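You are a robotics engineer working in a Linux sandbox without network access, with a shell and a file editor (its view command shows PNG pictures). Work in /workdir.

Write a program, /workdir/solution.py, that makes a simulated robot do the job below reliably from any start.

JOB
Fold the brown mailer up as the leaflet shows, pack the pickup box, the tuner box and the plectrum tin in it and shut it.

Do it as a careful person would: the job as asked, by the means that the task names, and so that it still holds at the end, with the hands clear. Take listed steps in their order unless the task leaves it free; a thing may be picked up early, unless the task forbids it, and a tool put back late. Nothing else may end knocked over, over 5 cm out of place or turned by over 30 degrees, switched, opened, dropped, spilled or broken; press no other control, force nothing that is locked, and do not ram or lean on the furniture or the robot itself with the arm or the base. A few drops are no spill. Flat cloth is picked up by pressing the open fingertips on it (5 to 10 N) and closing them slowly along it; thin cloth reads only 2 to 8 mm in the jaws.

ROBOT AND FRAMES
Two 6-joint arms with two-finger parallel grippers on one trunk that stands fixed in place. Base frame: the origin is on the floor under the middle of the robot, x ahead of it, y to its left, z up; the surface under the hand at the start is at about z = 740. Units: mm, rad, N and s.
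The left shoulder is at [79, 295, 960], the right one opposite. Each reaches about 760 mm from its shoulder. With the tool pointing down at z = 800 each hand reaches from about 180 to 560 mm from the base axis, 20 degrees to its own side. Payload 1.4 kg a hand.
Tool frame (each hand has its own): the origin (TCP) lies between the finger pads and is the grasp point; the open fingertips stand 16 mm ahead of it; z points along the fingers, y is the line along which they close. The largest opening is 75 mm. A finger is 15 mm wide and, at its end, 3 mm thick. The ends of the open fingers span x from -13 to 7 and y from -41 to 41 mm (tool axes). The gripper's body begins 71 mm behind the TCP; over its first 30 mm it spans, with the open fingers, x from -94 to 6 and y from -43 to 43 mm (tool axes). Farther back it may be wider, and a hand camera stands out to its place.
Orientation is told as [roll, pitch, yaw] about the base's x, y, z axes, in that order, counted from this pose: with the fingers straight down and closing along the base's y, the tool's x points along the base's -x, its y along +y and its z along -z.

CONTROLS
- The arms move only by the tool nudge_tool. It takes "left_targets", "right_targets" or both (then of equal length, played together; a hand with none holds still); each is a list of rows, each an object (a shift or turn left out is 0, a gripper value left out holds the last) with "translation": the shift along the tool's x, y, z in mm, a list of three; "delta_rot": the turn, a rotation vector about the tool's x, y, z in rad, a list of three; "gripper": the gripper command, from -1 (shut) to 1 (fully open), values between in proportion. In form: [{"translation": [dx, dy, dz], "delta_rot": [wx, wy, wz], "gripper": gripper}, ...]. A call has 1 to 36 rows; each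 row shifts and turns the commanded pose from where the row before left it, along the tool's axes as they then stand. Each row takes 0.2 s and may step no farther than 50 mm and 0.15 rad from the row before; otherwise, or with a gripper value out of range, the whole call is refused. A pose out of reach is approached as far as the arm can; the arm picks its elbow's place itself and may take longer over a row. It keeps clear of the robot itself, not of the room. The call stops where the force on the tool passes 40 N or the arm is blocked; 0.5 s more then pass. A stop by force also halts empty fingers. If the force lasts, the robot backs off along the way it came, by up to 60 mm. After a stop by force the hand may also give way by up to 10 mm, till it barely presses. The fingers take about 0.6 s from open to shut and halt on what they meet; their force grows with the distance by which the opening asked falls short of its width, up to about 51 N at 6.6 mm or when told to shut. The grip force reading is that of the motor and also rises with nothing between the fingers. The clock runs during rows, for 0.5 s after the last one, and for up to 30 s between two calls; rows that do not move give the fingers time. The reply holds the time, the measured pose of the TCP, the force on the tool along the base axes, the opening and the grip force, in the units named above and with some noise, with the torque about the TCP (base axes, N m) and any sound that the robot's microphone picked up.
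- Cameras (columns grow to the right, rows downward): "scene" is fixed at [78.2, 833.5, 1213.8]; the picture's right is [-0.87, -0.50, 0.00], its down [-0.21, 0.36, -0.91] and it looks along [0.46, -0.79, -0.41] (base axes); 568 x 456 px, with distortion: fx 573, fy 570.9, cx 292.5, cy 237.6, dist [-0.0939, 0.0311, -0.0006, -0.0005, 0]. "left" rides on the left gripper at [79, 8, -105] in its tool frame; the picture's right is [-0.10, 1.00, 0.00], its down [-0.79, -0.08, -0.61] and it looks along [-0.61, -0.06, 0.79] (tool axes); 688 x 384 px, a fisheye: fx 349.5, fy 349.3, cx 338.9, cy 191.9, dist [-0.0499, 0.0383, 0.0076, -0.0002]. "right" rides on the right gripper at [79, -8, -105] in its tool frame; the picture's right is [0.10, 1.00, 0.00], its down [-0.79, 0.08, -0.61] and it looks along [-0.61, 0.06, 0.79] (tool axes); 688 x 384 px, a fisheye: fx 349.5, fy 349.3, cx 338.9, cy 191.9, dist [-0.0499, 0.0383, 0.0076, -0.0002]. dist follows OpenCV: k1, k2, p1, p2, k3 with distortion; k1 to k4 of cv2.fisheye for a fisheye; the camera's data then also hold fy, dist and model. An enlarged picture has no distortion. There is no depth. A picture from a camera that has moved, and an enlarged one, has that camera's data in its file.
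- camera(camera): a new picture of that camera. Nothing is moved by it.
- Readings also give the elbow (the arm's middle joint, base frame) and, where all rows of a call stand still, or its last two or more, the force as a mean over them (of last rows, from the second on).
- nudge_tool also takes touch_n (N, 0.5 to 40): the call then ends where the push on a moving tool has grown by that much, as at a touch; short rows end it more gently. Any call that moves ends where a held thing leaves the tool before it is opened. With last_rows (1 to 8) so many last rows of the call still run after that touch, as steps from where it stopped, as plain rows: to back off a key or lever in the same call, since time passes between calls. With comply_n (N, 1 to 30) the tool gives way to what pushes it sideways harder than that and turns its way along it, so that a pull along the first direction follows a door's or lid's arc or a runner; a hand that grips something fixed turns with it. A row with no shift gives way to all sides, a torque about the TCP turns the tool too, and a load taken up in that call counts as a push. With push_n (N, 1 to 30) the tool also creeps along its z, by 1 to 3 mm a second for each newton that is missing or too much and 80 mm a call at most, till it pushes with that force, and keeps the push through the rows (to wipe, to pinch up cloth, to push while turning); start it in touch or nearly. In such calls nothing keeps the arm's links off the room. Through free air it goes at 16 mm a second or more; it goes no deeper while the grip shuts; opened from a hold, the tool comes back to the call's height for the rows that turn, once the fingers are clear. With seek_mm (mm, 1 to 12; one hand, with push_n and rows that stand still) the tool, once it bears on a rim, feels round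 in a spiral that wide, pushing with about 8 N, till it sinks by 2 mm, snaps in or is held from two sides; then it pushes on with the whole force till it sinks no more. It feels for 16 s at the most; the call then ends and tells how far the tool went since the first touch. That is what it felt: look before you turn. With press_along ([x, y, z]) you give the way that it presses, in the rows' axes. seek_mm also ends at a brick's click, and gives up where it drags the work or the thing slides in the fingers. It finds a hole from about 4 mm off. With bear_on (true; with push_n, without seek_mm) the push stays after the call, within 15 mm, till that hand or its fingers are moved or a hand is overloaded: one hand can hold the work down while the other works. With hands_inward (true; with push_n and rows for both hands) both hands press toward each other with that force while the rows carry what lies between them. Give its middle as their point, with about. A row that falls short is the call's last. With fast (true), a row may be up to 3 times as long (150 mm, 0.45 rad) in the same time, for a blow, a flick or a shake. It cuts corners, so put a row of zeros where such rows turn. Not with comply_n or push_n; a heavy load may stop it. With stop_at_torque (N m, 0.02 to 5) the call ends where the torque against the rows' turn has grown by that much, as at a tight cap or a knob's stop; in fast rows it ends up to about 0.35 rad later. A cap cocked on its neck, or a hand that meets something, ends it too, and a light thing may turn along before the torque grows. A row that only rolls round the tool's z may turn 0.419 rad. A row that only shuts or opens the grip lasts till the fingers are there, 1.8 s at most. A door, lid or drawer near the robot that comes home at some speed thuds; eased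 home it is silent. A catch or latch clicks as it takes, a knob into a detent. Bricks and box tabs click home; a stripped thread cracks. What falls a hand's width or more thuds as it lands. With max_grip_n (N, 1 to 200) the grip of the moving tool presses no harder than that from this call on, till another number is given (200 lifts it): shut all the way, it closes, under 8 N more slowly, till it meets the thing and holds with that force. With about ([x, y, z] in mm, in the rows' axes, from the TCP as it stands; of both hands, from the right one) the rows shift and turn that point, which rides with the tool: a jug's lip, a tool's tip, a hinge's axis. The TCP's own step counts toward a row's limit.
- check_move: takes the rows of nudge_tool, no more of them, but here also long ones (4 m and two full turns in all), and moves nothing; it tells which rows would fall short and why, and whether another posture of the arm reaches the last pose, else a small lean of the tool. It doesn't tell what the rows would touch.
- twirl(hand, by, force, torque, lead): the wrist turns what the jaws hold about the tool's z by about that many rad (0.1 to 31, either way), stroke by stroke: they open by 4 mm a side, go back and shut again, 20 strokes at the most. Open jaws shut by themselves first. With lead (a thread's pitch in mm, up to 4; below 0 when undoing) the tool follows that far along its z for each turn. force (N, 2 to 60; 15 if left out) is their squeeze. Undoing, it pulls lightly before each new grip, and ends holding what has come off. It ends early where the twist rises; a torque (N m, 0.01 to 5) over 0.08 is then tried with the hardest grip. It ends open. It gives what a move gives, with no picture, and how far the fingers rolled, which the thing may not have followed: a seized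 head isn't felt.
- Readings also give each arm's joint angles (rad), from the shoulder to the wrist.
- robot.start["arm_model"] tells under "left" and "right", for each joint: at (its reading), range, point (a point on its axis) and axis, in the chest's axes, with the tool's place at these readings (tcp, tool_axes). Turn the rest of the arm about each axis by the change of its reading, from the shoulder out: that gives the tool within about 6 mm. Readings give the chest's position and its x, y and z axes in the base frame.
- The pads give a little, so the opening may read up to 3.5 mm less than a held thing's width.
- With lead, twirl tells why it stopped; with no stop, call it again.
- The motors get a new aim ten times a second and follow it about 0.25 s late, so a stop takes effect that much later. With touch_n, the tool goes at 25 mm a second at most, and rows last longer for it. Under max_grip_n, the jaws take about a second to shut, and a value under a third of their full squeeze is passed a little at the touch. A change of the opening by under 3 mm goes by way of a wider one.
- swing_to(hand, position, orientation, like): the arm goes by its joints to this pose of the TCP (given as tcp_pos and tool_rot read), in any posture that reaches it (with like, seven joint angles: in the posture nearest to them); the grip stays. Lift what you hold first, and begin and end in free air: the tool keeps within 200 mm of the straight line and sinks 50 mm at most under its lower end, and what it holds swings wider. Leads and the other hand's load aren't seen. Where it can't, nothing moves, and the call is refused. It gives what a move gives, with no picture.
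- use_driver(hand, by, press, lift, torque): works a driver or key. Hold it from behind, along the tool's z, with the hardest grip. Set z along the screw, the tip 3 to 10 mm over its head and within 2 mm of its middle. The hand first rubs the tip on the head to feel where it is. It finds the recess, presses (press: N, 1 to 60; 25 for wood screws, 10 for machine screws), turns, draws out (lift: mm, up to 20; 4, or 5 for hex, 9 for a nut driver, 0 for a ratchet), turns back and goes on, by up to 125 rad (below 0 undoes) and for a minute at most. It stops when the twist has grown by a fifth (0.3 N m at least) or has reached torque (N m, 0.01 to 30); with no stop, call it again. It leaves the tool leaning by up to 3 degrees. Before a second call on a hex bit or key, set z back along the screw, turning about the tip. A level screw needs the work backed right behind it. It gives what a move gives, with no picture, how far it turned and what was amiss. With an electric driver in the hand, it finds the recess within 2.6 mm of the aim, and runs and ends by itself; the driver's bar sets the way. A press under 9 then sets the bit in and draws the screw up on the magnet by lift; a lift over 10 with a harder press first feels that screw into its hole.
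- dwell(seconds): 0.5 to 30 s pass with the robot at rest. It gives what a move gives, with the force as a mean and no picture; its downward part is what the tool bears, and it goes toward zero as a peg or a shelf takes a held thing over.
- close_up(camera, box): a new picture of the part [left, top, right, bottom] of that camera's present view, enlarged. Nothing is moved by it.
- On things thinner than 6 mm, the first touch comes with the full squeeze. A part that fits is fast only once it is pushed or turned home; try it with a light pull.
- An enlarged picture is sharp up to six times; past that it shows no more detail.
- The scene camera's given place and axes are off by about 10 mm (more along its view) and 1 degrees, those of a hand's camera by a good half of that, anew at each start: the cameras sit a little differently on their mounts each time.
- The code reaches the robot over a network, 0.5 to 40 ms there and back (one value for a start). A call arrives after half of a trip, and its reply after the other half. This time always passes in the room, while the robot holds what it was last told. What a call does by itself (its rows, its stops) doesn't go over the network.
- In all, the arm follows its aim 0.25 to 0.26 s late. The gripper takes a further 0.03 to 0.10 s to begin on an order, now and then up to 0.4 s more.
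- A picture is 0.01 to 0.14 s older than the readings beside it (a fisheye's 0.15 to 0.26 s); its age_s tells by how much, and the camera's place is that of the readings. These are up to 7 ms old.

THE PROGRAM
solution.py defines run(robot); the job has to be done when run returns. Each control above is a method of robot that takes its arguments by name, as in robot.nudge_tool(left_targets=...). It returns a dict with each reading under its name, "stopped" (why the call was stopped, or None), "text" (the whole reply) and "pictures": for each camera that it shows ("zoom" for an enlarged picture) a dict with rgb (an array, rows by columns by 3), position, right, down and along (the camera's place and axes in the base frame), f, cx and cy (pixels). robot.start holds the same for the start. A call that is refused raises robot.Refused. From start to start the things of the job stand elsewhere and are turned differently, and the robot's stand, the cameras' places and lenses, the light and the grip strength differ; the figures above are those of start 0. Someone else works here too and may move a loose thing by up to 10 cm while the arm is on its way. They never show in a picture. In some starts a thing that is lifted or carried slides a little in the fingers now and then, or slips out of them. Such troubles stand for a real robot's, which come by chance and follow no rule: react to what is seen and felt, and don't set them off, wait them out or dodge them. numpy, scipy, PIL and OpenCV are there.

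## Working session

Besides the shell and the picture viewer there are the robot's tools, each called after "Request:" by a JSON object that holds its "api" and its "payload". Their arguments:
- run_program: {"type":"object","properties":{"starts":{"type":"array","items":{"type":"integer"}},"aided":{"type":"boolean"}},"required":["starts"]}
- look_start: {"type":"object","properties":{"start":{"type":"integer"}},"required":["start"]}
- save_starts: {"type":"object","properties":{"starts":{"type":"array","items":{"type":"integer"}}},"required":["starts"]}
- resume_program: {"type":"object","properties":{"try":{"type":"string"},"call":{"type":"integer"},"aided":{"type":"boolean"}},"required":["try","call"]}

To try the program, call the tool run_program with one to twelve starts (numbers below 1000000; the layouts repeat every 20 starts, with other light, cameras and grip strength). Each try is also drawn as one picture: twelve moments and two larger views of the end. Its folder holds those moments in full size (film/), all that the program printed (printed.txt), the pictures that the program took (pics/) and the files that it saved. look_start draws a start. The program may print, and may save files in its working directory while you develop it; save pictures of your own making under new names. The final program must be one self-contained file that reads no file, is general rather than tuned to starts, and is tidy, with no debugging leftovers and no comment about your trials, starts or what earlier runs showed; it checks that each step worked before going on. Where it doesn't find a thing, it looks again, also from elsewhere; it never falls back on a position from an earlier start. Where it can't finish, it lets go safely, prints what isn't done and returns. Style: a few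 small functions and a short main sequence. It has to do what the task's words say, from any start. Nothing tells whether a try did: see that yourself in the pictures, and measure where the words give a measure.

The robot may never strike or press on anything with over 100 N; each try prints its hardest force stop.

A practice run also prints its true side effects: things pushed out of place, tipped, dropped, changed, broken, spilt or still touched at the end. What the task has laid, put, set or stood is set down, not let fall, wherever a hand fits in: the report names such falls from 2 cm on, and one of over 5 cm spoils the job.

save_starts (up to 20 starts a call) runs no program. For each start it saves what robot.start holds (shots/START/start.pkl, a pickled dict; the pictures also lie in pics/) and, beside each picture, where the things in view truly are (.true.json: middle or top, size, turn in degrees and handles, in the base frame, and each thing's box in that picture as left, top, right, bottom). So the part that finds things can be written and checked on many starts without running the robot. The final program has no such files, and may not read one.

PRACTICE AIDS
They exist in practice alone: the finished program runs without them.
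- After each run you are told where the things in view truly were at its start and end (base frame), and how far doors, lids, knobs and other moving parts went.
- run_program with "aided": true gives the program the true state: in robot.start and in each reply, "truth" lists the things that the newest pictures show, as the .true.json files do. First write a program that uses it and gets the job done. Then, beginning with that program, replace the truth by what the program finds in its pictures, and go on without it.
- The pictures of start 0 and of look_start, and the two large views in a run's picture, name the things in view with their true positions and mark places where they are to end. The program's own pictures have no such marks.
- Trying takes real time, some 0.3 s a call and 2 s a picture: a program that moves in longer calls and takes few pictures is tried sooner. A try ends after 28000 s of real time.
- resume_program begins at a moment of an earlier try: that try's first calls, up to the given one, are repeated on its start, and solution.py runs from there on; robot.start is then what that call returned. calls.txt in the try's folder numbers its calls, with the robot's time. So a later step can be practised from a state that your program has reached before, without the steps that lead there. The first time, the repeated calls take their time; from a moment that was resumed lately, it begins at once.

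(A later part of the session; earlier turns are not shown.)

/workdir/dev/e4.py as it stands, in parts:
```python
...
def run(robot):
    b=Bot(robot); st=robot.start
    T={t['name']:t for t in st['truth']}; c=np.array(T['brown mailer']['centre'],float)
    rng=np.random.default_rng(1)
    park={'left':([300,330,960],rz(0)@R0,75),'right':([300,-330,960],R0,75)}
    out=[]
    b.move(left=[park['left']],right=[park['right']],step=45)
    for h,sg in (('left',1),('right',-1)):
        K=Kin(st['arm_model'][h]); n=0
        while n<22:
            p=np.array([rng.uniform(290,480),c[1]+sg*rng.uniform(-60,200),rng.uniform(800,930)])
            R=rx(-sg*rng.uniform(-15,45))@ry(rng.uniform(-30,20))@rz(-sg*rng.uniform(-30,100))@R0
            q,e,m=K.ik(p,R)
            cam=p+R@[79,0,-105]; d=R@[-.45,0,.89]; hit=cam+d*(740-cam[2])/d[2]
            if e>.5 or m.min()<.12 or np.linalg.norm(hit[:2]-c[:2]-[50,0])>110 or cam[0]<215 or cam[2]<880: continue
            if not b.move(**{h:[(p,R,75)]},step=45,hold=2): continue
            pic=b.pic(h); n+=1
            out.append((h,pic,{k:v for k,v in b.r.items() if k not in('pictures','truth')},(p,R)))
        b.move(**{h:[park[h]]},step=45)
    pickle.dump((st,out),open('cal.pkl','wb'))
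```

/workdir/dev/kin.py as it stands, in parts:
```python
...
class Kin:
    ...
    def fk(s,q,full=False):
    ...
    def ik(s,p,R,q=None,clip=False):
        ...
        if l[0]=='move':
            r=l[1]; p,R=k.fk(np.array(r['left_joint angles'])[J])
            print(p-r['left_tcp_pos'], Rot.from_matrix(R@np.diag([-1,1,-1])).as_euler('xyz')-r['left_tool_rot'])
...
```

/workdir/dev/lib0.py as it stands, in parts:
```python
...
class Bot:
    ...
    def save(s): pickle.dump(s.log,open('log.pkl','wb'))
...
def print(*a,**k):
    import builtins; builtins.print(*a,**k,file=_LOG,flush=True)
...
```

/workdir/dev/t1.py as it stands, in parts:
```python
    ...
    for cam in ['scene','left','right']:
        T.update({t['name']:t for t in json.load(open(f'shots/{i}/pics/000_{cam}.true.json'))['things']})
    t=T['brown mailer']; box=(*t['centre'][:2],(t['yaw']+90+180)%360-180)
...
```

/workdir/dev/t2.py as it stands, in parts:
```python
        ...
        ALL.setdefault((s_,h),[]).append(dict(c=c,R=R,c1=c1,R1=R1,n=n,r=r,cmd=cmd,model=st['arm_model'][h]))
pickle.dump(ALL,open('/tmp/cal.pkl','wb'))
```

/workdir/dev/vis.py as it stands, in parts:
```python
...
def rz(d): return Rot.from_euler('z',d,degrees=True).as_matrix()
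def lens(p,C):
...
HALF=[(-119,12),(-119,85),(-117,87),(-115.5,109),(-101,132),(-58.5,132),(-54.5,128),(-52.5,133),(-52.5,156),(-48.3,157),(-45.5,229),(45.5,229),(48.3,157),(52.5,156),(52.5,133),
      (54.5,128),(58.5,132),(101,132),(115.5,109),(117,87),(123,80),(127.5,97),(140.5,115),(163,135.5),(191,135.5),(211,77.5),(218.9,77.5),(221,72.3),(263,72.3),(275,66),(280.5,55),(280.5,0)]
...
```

```bash
cd /workdir; cat > dev/t3.py <<'E'
import sys,pickle; sys.path.insert(0,'dev')
from vis import *
from kin import Kin,J,rod
np.set_printoptions(precision=2,suppress=True,linewidth=160)
ALL=pickle.load(open('/tmp/cal.pkl','rb'))
def grav(K,q):
    p,R,P,A,T=K.fk(q,True)
    ms=[(1,(P[1]+P[2])/2,1.4),(2,(P[2]+P[3])/2,1.0),(3,(P[3]+P[4])/2,.45),(4,P[5],.4),(5,p+R@[-40,0,-95],.8)]
    return np.array([sum(A[i]@np.cross(c-P[i],[0,0,-9.81e-3*m]) for j,c,m in ms if j>=i) for i in range(6)])
for (s_,h),D in ALL.items():
    if s_==24: continue
    K=Kin(D[0]['model'])
    Q=np.array([np.array(d['r'][h+'_joint angles'])[J] for d in D]); G=np.array([grav(K,q) for q in Q])
    S=np.sign(np.diff(Q,axis=0,prepend=Q[:1])); E=np.array([K.ik(*d['cmd'],q)[0]-q for d,q in zip(D,Q)])
    ok=np.array([d['n']>170 for d in D]); D=[d for d in D if d['n']>170]; Q,G,S,E=Q[ok],G[ok],S[ok],E[ok]
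    for name,use in (('base',[0,0,1]),('all',[1,1,1])):
      m=np.r_[np.ones(12),np.repeat(use,6)]
      def res(x,full=False):
        o=[]; x=x*m
        for d,q,g,f in zip(D,Q,G,S):
            p0,R0=K.fk(q); p1,R1=K.fk(q+x[:6]+x[12:18]*(g-G.mean(0))+x[18:24]*f)
            B=Rot.from_rotvec(x[27:30]).as_matrix(); p1=B@(p1-K.pt[0])+K.pt[0]+x[24:27]; R1=B@R1
            cm=R0.T@(d['c']-p0)+x[6:9]; Rm=Rot.from_rotvec(x[9:12]).as_matrix()@R0.T@d['R']
            c,R=p1+R1@cm,R1@Rm
            hit=np.array([400,23,740.]); 
            o.append(np.r_[d['c1']+d['R1']@R.T@((p1 if full else .5*(p1+hit))-c)-(p1 if full else .5*(p1+hit)),150*Rot.from_matrix(d['R1']@R.T).as_rotvec()])
        if full: return np.array(o)
        return np.r_[np.ravel(o),x[:6]/.04,x[6:9]/4,x[9:12]/.01,x[12:24]/.01,x[24:27]/8,x[27:]/.03]
      o=least_squares(res,np.zeros(30),loss='soft_l1'); x=o.x; e=res(x,True)
      print(s_,h,name,'dq',np.degrees(x[:6]),'cam',x[6:9],np.degrees(x[9:12]),'base',x[24:27],np.degrees(x[27:]),'\n    k',np.degrees(x[12:18]),'b',np.degrees(x[18:24]),'rms',e[:,:3].std(0),np.degrees(e[:,3:].std(0)/150))
E
python3 dev/t3.py
```

```text
4 left base dq [-0.23  0.05  0.49 -2.35  0.28 -0.33] cam [-2.83 -0.09 -1.29] [-0.17 -0.33  0.02] base [-9.2  -3.42  1.76] [ 0.19 -0.31  0.13] 
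    k [-2779.16 -2650.45   572.97   764.93  -134.61  -814.8 ] b [-1238.72 -1049.2     48.26   360.59  -217.73   630.35] rms [0.49 0.57 0.44] [0.1  0.19 0.11]
4 left all dq [-0.2   0.08  0.33 -2.15  0.26 -0.3 ] cam [-2.53  0.03 -1.52] [-0.17 -0.28  0.01] base [-9.04 -3.45  0.58] [ 0.15 -0.44  0.11] 
    k [-0.    0.02 -0.    0.23  0.38  0.  ] b [-0.11 -0.02 -0.02 -0.01 -0.05 -0.06] rms [0.37 0.41 0.44] [0.09 0.14 0.08]
4 right base dq [-0.2   0.18  0.29  1.93 -2.26  2.74] cam [ 2.8   2.2  -8.02] [-0.32 -0.21  0.02] base [12.12 -7.05 -1.41] [-0.1  -0.35 -0.11] 
    k [-1357.17 -2768.73 -3815.86   270.05  3657.49  -636.44] b [ 2114.56  3282.18   882.72  -601.01  1939.82 -3426.52] rms [0.87 0.64 0.35] [0.08 0.19 0.11]
4 right all dq [-0.25 -0.26  0.22  2.36 -2.16  2.67] cam [ 2.36  2.27 -8.32] [-0.34 -0.16  0.01] base [12.03 -6.11 -4.45] [-0.06 -0.26 -0.14] 
    k [-0.    0.05  0.08  0.38  0.29  0.  ] b [-0.09  0.02  0.03 -0.04 -0.02 -0.06] rms [0.54 0.4  0.23] [0.08 0.14 0.06]
44 left base dq [-0.3   0.22  0.43 -2.38  0.28  0.24] cam [-6.5  -5.7   9.03] [ 0.02 -0.47  0.12] base [-10.23  -3.28   2.72] [ 0.15 -0.31  0.17] 
    k [-1010.44  -349.3    367.19 -1549.51   192.35  -839.43] b [  292.11   242.24    41.08 -1065.67 -1428.31  -394.68] rms [0.41 0.48 0.39] [0.13 0.15 0.13]
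44 left all dq [-0.27  0.03  0.38 -2.13  0.26  0.27] cam [-6.27 -5.68  8.07] [-0.01 -0.44  0.12] base [-9.57 -3.59  0.48] [ 0.13 -0.35  0.15] 
    k [ 0.    0.03 -0.01  0.04  0.24  0.  ] b [-0.11  0.02 -0.   -0.02 -0.05 -0.04] rms [0.38 0.31 0.41] [0.08 0.13 0.09]
44 right base dq [-0.25 -0.03  0.45  2.   -2.21  2.32] cam [-1.61  9.05  4.45] [-0.07 -0.24 -0.06] base [12.75 -5.35 -2.74] [-0.07 -0.37 -0.14] 
    k [-2062.54  1144.73  2292.46 -3162.14  -753.91  2646.29] b [ 2045.51   180.07 -1593.13  2397.45 -3331.32 -5196.15] rms [0.75 0.63 0.33] [0.08 0.18 0.11]
44 right all dq [-0.28 -0.33  0.07  2.47 -2.14  2.28] cam [-1.93  8.8   3.85] [-0.08 -0.25 -0.05] base [11.88 -4.99 -5.19] [-0.13 -0.15 -0.16] 
    k [ 0.    0.05  0.08  0.3   0.08 -0.  ] b [-0.11  0.01  0.05 -0.   -0.01 -0.04] rms [0.46 0.37 0.24] [0.07 0.13 0.07]
```

```bash
cd /workdir
cat > dev/t4.py <<'E'
exec(open('dev/t3.py').read().split('for (s_,h)')[0])
for (s_,h),D in ALL.items():
    if s_==24: continue
    K=Kin(D[0]['model'])
    Q=np.array([np.array(d['r'][h+'_joint angles'])[J] for d in D]); G=np.array([grav(K,q) for q in Q])
    Qc=np.array([K.ik(*d['cmd'],q)[0] for d,q in zip(D,Q)]); E=np.degrees(Qc-Q)[1:]; S=np.tanh(np.diff(Qc,axis=0)/.02); G=G[1:]
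    print(s_,h,'pos err',np.array([np.array(d['r'][h+'_tcp_pos'])-d['cmd'][0] for d in D]).mean(0),np.array([np.array(d['r'][h+'_tcp_pos'])-d['cmd'][0] for d in D]).std(0))
    for j in range(6):
        A=np.c_[S[:,j],G[:,j]-G[:,j].mean(),np.ones(len(S))]; x=np.linalg.lstsq(A,E[:,j],rcond=1e-3)[0]; print('  ',j,x,f'{E[:,j].std():.2f} {(E[:,j]-A@x).std():.2f}')
    if s_==44 and h=='left':
        for e,s,d in zip(E,np.diff(Qc,axis=0),D[1:]): print(e,s,d['r'][h+'_ft_force'])
E
python3 dev/t4.py
```

```text
4 left pos err [-0.13  0.19  0.63] [1.51 0.98 1.71]
   0 [ 0.09  0.   -0.08] 0.16 0.14
   1 [0.15 0.04 0.18] 0.46 0.41
   2 [ 0.16 -0.19 -0.04] 0.77 0.74
   3 [ 0.09  0.06 -0.06] 0.48 0.47
   4 [ 0.17 -0.09 -0.12] 0.20 0.09
   5 [ 0.2  -0.82 -0.06] 0.24 0.15
4 right pos err [-0.63 -0.28 -0.16] [1.02 1.12 1.82]
   0 [ 0.08  0.   -0.06] 0.15 0.13
   1 [ 0.23  0.03 -0.02] 0.39 0.30
   2 [ 0.08  0.43 -0.02] 0.59 0.57
   3 [ 0.01 -0.11 -0.1 ] 0.37 0.37
   4 [ 0.1  -0.38 -0.14] 0.23 0.15
   5 [ 0.08 -3.34  0.04] 0.22 0.19
44 left pos err [0.41 0.36 0.79] [1.24 1.03 1.73]
   0 [0.12 0.   0.02] 0.24 0.21
   1 [ 0.12 -0.02  0.  ] 0.27 0.25
   2 [ 0.09 -0.25  0.27] 0.39 0.36
   3 [-0.02 -0.18 -0.28] 0.33 0.33
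   4 [ 0.15 -0.26 -0.03] 0.24 0.16
   5 [0.13 4.12 0.05] 0.26 0.22
[ 0.32 -0.04  0.56 -0.72  0.07  0.28] [-0.56 -0.72  0.93 -0.68 -0.42  0.06] [0.7, -0.7, 0.3]
[ 0.11 -0.13  0.56 -0.32  0.33  0.26] [ 0.45  1.25 -1.62  0.89  0.75  1.06] [0.0, 0.3, 0.3]
[-0.63 -0.13  0.06  0.28 -0.51 -0.84] [-0.43 -0.71  1.22 -0.61 -0.87 -0.38] [1.0, -0.6, -0.3]
[ 0.18  0.09 -0.18 -0.09  0.08  0.08] [ 0.27  0.76 -1.32  0.64  0.3   0.19] [0.7, -0.5, -0.8]
[ 0.05 -0.12  0.02  0.17  0.09  0.23] [ 0.28 -0.55  1.   -0.6   0.33 -0.  ] [0.5, -0.8, -0.4]
[ 0.18  0.26 -0.2  -0.14 -0.05 -0.12] [-0.69  0.09 -0.39  0.39 -0.67 -1.42] [-1.0, 0.1, 1.0]
[ 0.02  0.22  0.46 -0.44  0.08  0.04] [ 0.21 -0.08  0.56 -0.77  0.44  2.02] [-0.1, 0.5, 1.3]
[-0.14 -0.27  0.67 -0.43 -0.38 -0.3 ] [-0.31 -0.02 -0.02  0.31 -0.45 -0.35] [-0.6, -1.0, -1.3]
[ 0.08 -0.27  0.37 -0.44  0.06  0.05] [ 0.43 -0.08 -0.13  0.16  0.57 -1.42] [1.2, -0.8, 0.3]
[-0.09  0.05  0.62 -0.88 -0.35  0.2 ] [-0.12  0.48 -0.41  0.32 -0.39  1.28] [0.4, -0.7, 0.6]
[ 0.14 -0.51 -0.09 -0.11  0.27  0.11] [ 0.33 -0.22 -0.    0.04  0.14 -0.33] [-0.4, -0.5, 0.1]
[-0.27 -0.24  1.08 -0.72 -0.44 -0.24] [-0.64 -0.61  0.87 -0.42 -0.32 -0.59] [-0.2, 0.3, -0.1]
[ 0.36 -0.11  0.12 -0.03  0.17  0.25] [ 0.32  0.17  0.17 -0.68  0.24  1.49] [1.5, -0.2, 0.5]
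[-0.05  0.71 -0.66 -0.06 -0.15  0.17] [ 0.18  0.26 -0.76  0.73 -0.04  0.31] [-1.4, 1.1, 0.1]
[-0.08  0.15  0.82 -0.93 -0.11 -0.  ] [-0.23 -0.29  0.71 -0.71 -0.14 -0.02] [2.1, 0.1, -0.4]
[ 0.25  0.26  0.48 -0.64  0.05  0.25] [ 0.04  0.06 -0.03  0.04 -0.02 -0.14] [-0.8, 0.9, 0.6]
[ 0.36 -0.4  -0.08  0.04  0.25 -0.11] [ 0.14  0.01 -0.39  0.57  0.37 -1.12] [0.0, 0.0, -0.5]
[ 0.14 -0.23  0.2  -0.    0.24  0.05] [ 0.19 -0.04 -0.06  0.15  0.31 -0.43] [0.9, -0.2, -0.4]
[-0.39  0.11  0.08 -0.2  -0.33 -0.06] [-0.02  0.19 -0.12 -0.13 -0.31  0.68] [0.1, 0.6, 0.0]
[ 0.15  0.34  0.16  0.01 -0.07  0.06] [-0.62 -0.1   0.44 -0.25 -0.54 -0.03] [-0.5, -0.7, -0.1]
[ 0.13 -0.03  0.3  -0.27 -0.14  0.32] [ 0.32 -0.04 -0.07  0.05  0.36  0.89] [-0.4, 0.8, 0.0]
44 right pos err [-0.44 -0.53 -0.  ] [1.11 1.1  1.84]
   0 [ 0.07  0.   -0.07] 0.18 0.16
   1 [0.36 0.05 0.  ] 0.52 0.33
   2 [ 0.03 -0.27 -0.04] 0.68 0.67
   3 [ 0.04 -0.31 -0.2 ] 0.41 0.40
   4 [ 0.17 -0.   -0.18] 0.20 0.11
   5 [ 0.14 -3.85  0.03] 0.25 0.20
```

```bash
cd /workdir; cat > dev/t5.py <<'E'
exec(open('dev/t3.py').read().split('for (s_,h)')[0])
from PIL import Image
ims=[]
for (s_,h),D in ALL.items():
    K=Kin(D[0]['model']); D=[d for d in D if d['n']>170]
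    Q=np.array([np.array(d['r'][h+'_joint angles'])[J] for d in D])
    def res(x):
        o=[]
        for d,q in zip(D,Q):
            p0,R0=K.fk(q); p1,R1=K.fk(q+x[:6])
            B=Rot.from_rotvec(x[15:18]).as_matrix(); p1=B@(p1-K.pt[0])+K.pt[0]+x[12:15]; R1=B@R1
            cm=R0.T@(d['c']-p0)+x[6:9]; Rm=Rot.from_rotvec(x[9:12]).as_matrix()@R0.T@d['R']
            c,R=p1+R1@cm,R1@Rm; m=.5*(p1+[400,23,740.])
            o.append(np.r_[d['c1']+d['R1']@R.T@(m-c)-m,150*Rot.from_matrix(d['R1']@R.T).as_rotvec()])
        return np.r_[np.ravel(o)*2,x[:6]/.04,x[6:9]/5,x[9:12]/.008,x[12:15]/10,x[15:]/.005]
    x=least_squares(res,np.zeros(18),loss='soft_l1').x
    d=D[0]; p0,R0=K.fk(Q[0]); cm=R0.T@(d['c']-p0)+x[6:9]; Rm=Rot.from_rotvec(x[9:12]).as_matrix()@R0.T@d['R']
    print(s_,h,cm,np.degrees(x[:6]),np.degrees(x[9:12]))
    st,out=pickle.load(open(f'runs/012_start{s_}/cal.pkl','rb')); P=[o[1] for o in out if o[0]==h]
    med=np.median([p['rgb'] for p in P],0).astype('u1')
    row=[]
    for y in (37.5,-37.5):
        X,Z=np.meshgrid(np.arange(-45,20,.2),np.arange(25,-30,-.2)); G=np.stack([X,y+0*X,Z],-1)
        px=lens(P[0],(G-cm)@Rm).astype('f4'); o=cv2.remap(med,px[...,0],px[...,1],cv2.INTER_CUBIC); o=np.clip(o*1.8,0,255).astype('u1')
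        for xx in range(-40,20,10):
            for zz in range(-24,25,10): cv2.circle(o,(int((xx+45)*5),int((25-zz)*5)),3 if (xx,zz)==(0,16) else 1,(0,255,255),-1)
        row.append(o)
    ims.append(np.vstack(row))
Image.fromarray(np.hstack(ims)).save('/tmp/g.png')
E
python3 dev/t5.py
```

```text
4 left [  76.67    7.89 -105.98] [-0.36  0.03  0.51 -2.4   0.3  -0.35] [-0.17 -0.33  0.01]
4 right [  81.23   -5.11 -112.9 ] [-0.22  0.12  0.28  1.92 -2.25  2.81] [-0.32 -0.21  0.03]
24 left [  78.58    3.82 -109.56] [-0.48  0.12  0.52 -2.39  0.33  0.21] [-0.14 -0.77  0.06]
24 right [  78.92   -3.08 -104.14] [-0.32 -0.43  0.48  2.08 -2.23  2.56] [-0.53  0.46  0.  ]
44 left [ 72.17   2.66 -95.74] [-0.47  0.17  0.49 -2.45  0.31  0.16] [ 0.02 -0.47  0.06]
44 right [  76.86    0.8  -100.68] [-0.32 -0.26  0.57  1.93 -2.21  2.33] [-0.04 -0.24 -0.01]
```

View /tmp/g.png

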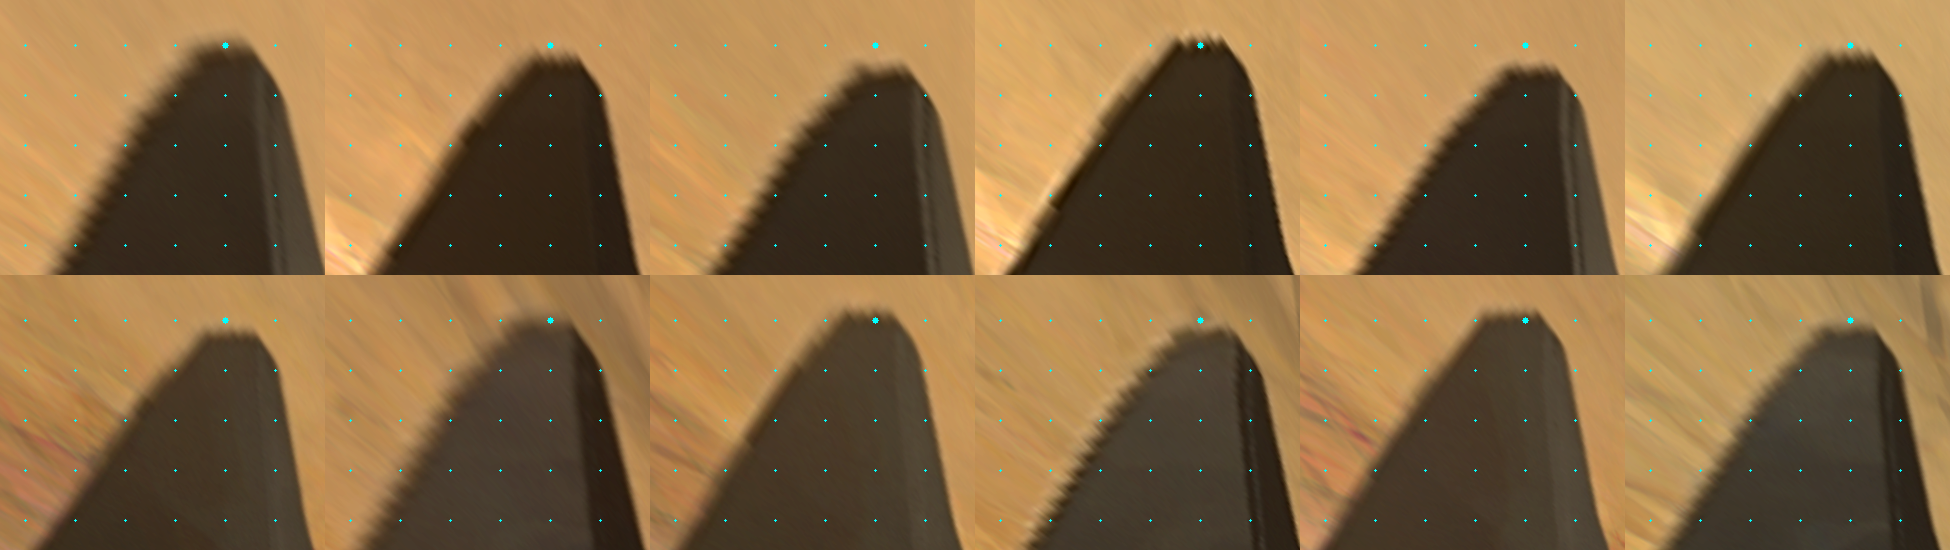

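```bash
cd /workdir; cat > dev/lay.py <<'E'
import sys,pickle,json; sys.path.insert(0,'dev')
from vis import *
from PIL import Image
ims=[]; LAY={}
for i in range(20):
    T={}; L=[]
    for cam in ['scene','left','right']:
        th=json.load(open(f'shots/{i}/pics/000_{cam}.true.json'))['things']; T.update({t['name']:t for t in th}); L+=th
    t=T['brown mailer']; c=np.array(t['centre'][:2]); yaw=(t['yaw']+90+180)%360-180; B=rz(yaw)[:2,:2]; LAY[i]=(c,yaw,T)
    im=np.full((300,380,3),255,'u1'); f=lambda X:np.int32(np.c_[190-np.array(X)[:,1]*.36,300-np.array(X)[:,0]*.36])
    H=np.array(HALF); H=np.vstack([H,H[::-1]*[1,-1]]); cv2.fillPoly(im,[f(H@B.T+c)],(200,170,130))
    for t in L:
        if 'mailer' in t['name'] and 'leaflet' not in t['name']: continue
        col={'pickup box':(0,0,255),'tuner box':(230,200,0),'plectrum tin':(255,0,0)}.get(t['name'],(90,90,90))
        if 'corners' in t: P=np.array(t['corners'])[:,:2]
        elif 'size' in t and 'centre' in t:
            sz=t['size'][:2] if t.get('tilt',0)<60 else t['size'][1:][::-1]
            P=np.array([[1,1],[1,-1],[-1,-1],[-1,1]])*sz/2@rz(t['yaw'])[:2,:2].T+t['centre'][:2]
        else: continue
        cv2.polylines(im,[f(P)],True,col,2 if col[0]!=90 else 1)
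    for x in range(100,801,100): cv2.line(im,tuple(f([[x,520]])[0].tolist()),tuple(f([[x,500]])[0].tolist()),(0,0,0))
    for y in (300,-300): cv2.circle(im,tuple(f([[60,y]])[0].tolist()),int(560*.36),(0,200,0)); cv2.circle(im,tuple(f([[60,y]])[0].tolist()),5,(0,0,0))
    cv2.putText(im,f'{i}: {c[0]:.0f},{c[1]:.0f} {yaw:.0f}',(120,290),0,.5,(0,0,0)); ims.append(im)
pickle.dump(LAY,open('dev/lay.pkl','wb'))
print(sorted({n for i in LAY for n in LAY[i][2] if 'brown mailer ' not in n}))
Image.fromarray(np.vstack([np.hstack(ims[k:k+5]) for k in range(0,20,5)])).save('/tmp/g.png')
E
python3 dev/lay.py
```

```text
['brown mailer', 'pickup box', 'plectrum tin', 'red patch lead', 'red plug', 'tuner box', 'white plug', 'yellow plug', 'yellow power lead']
```

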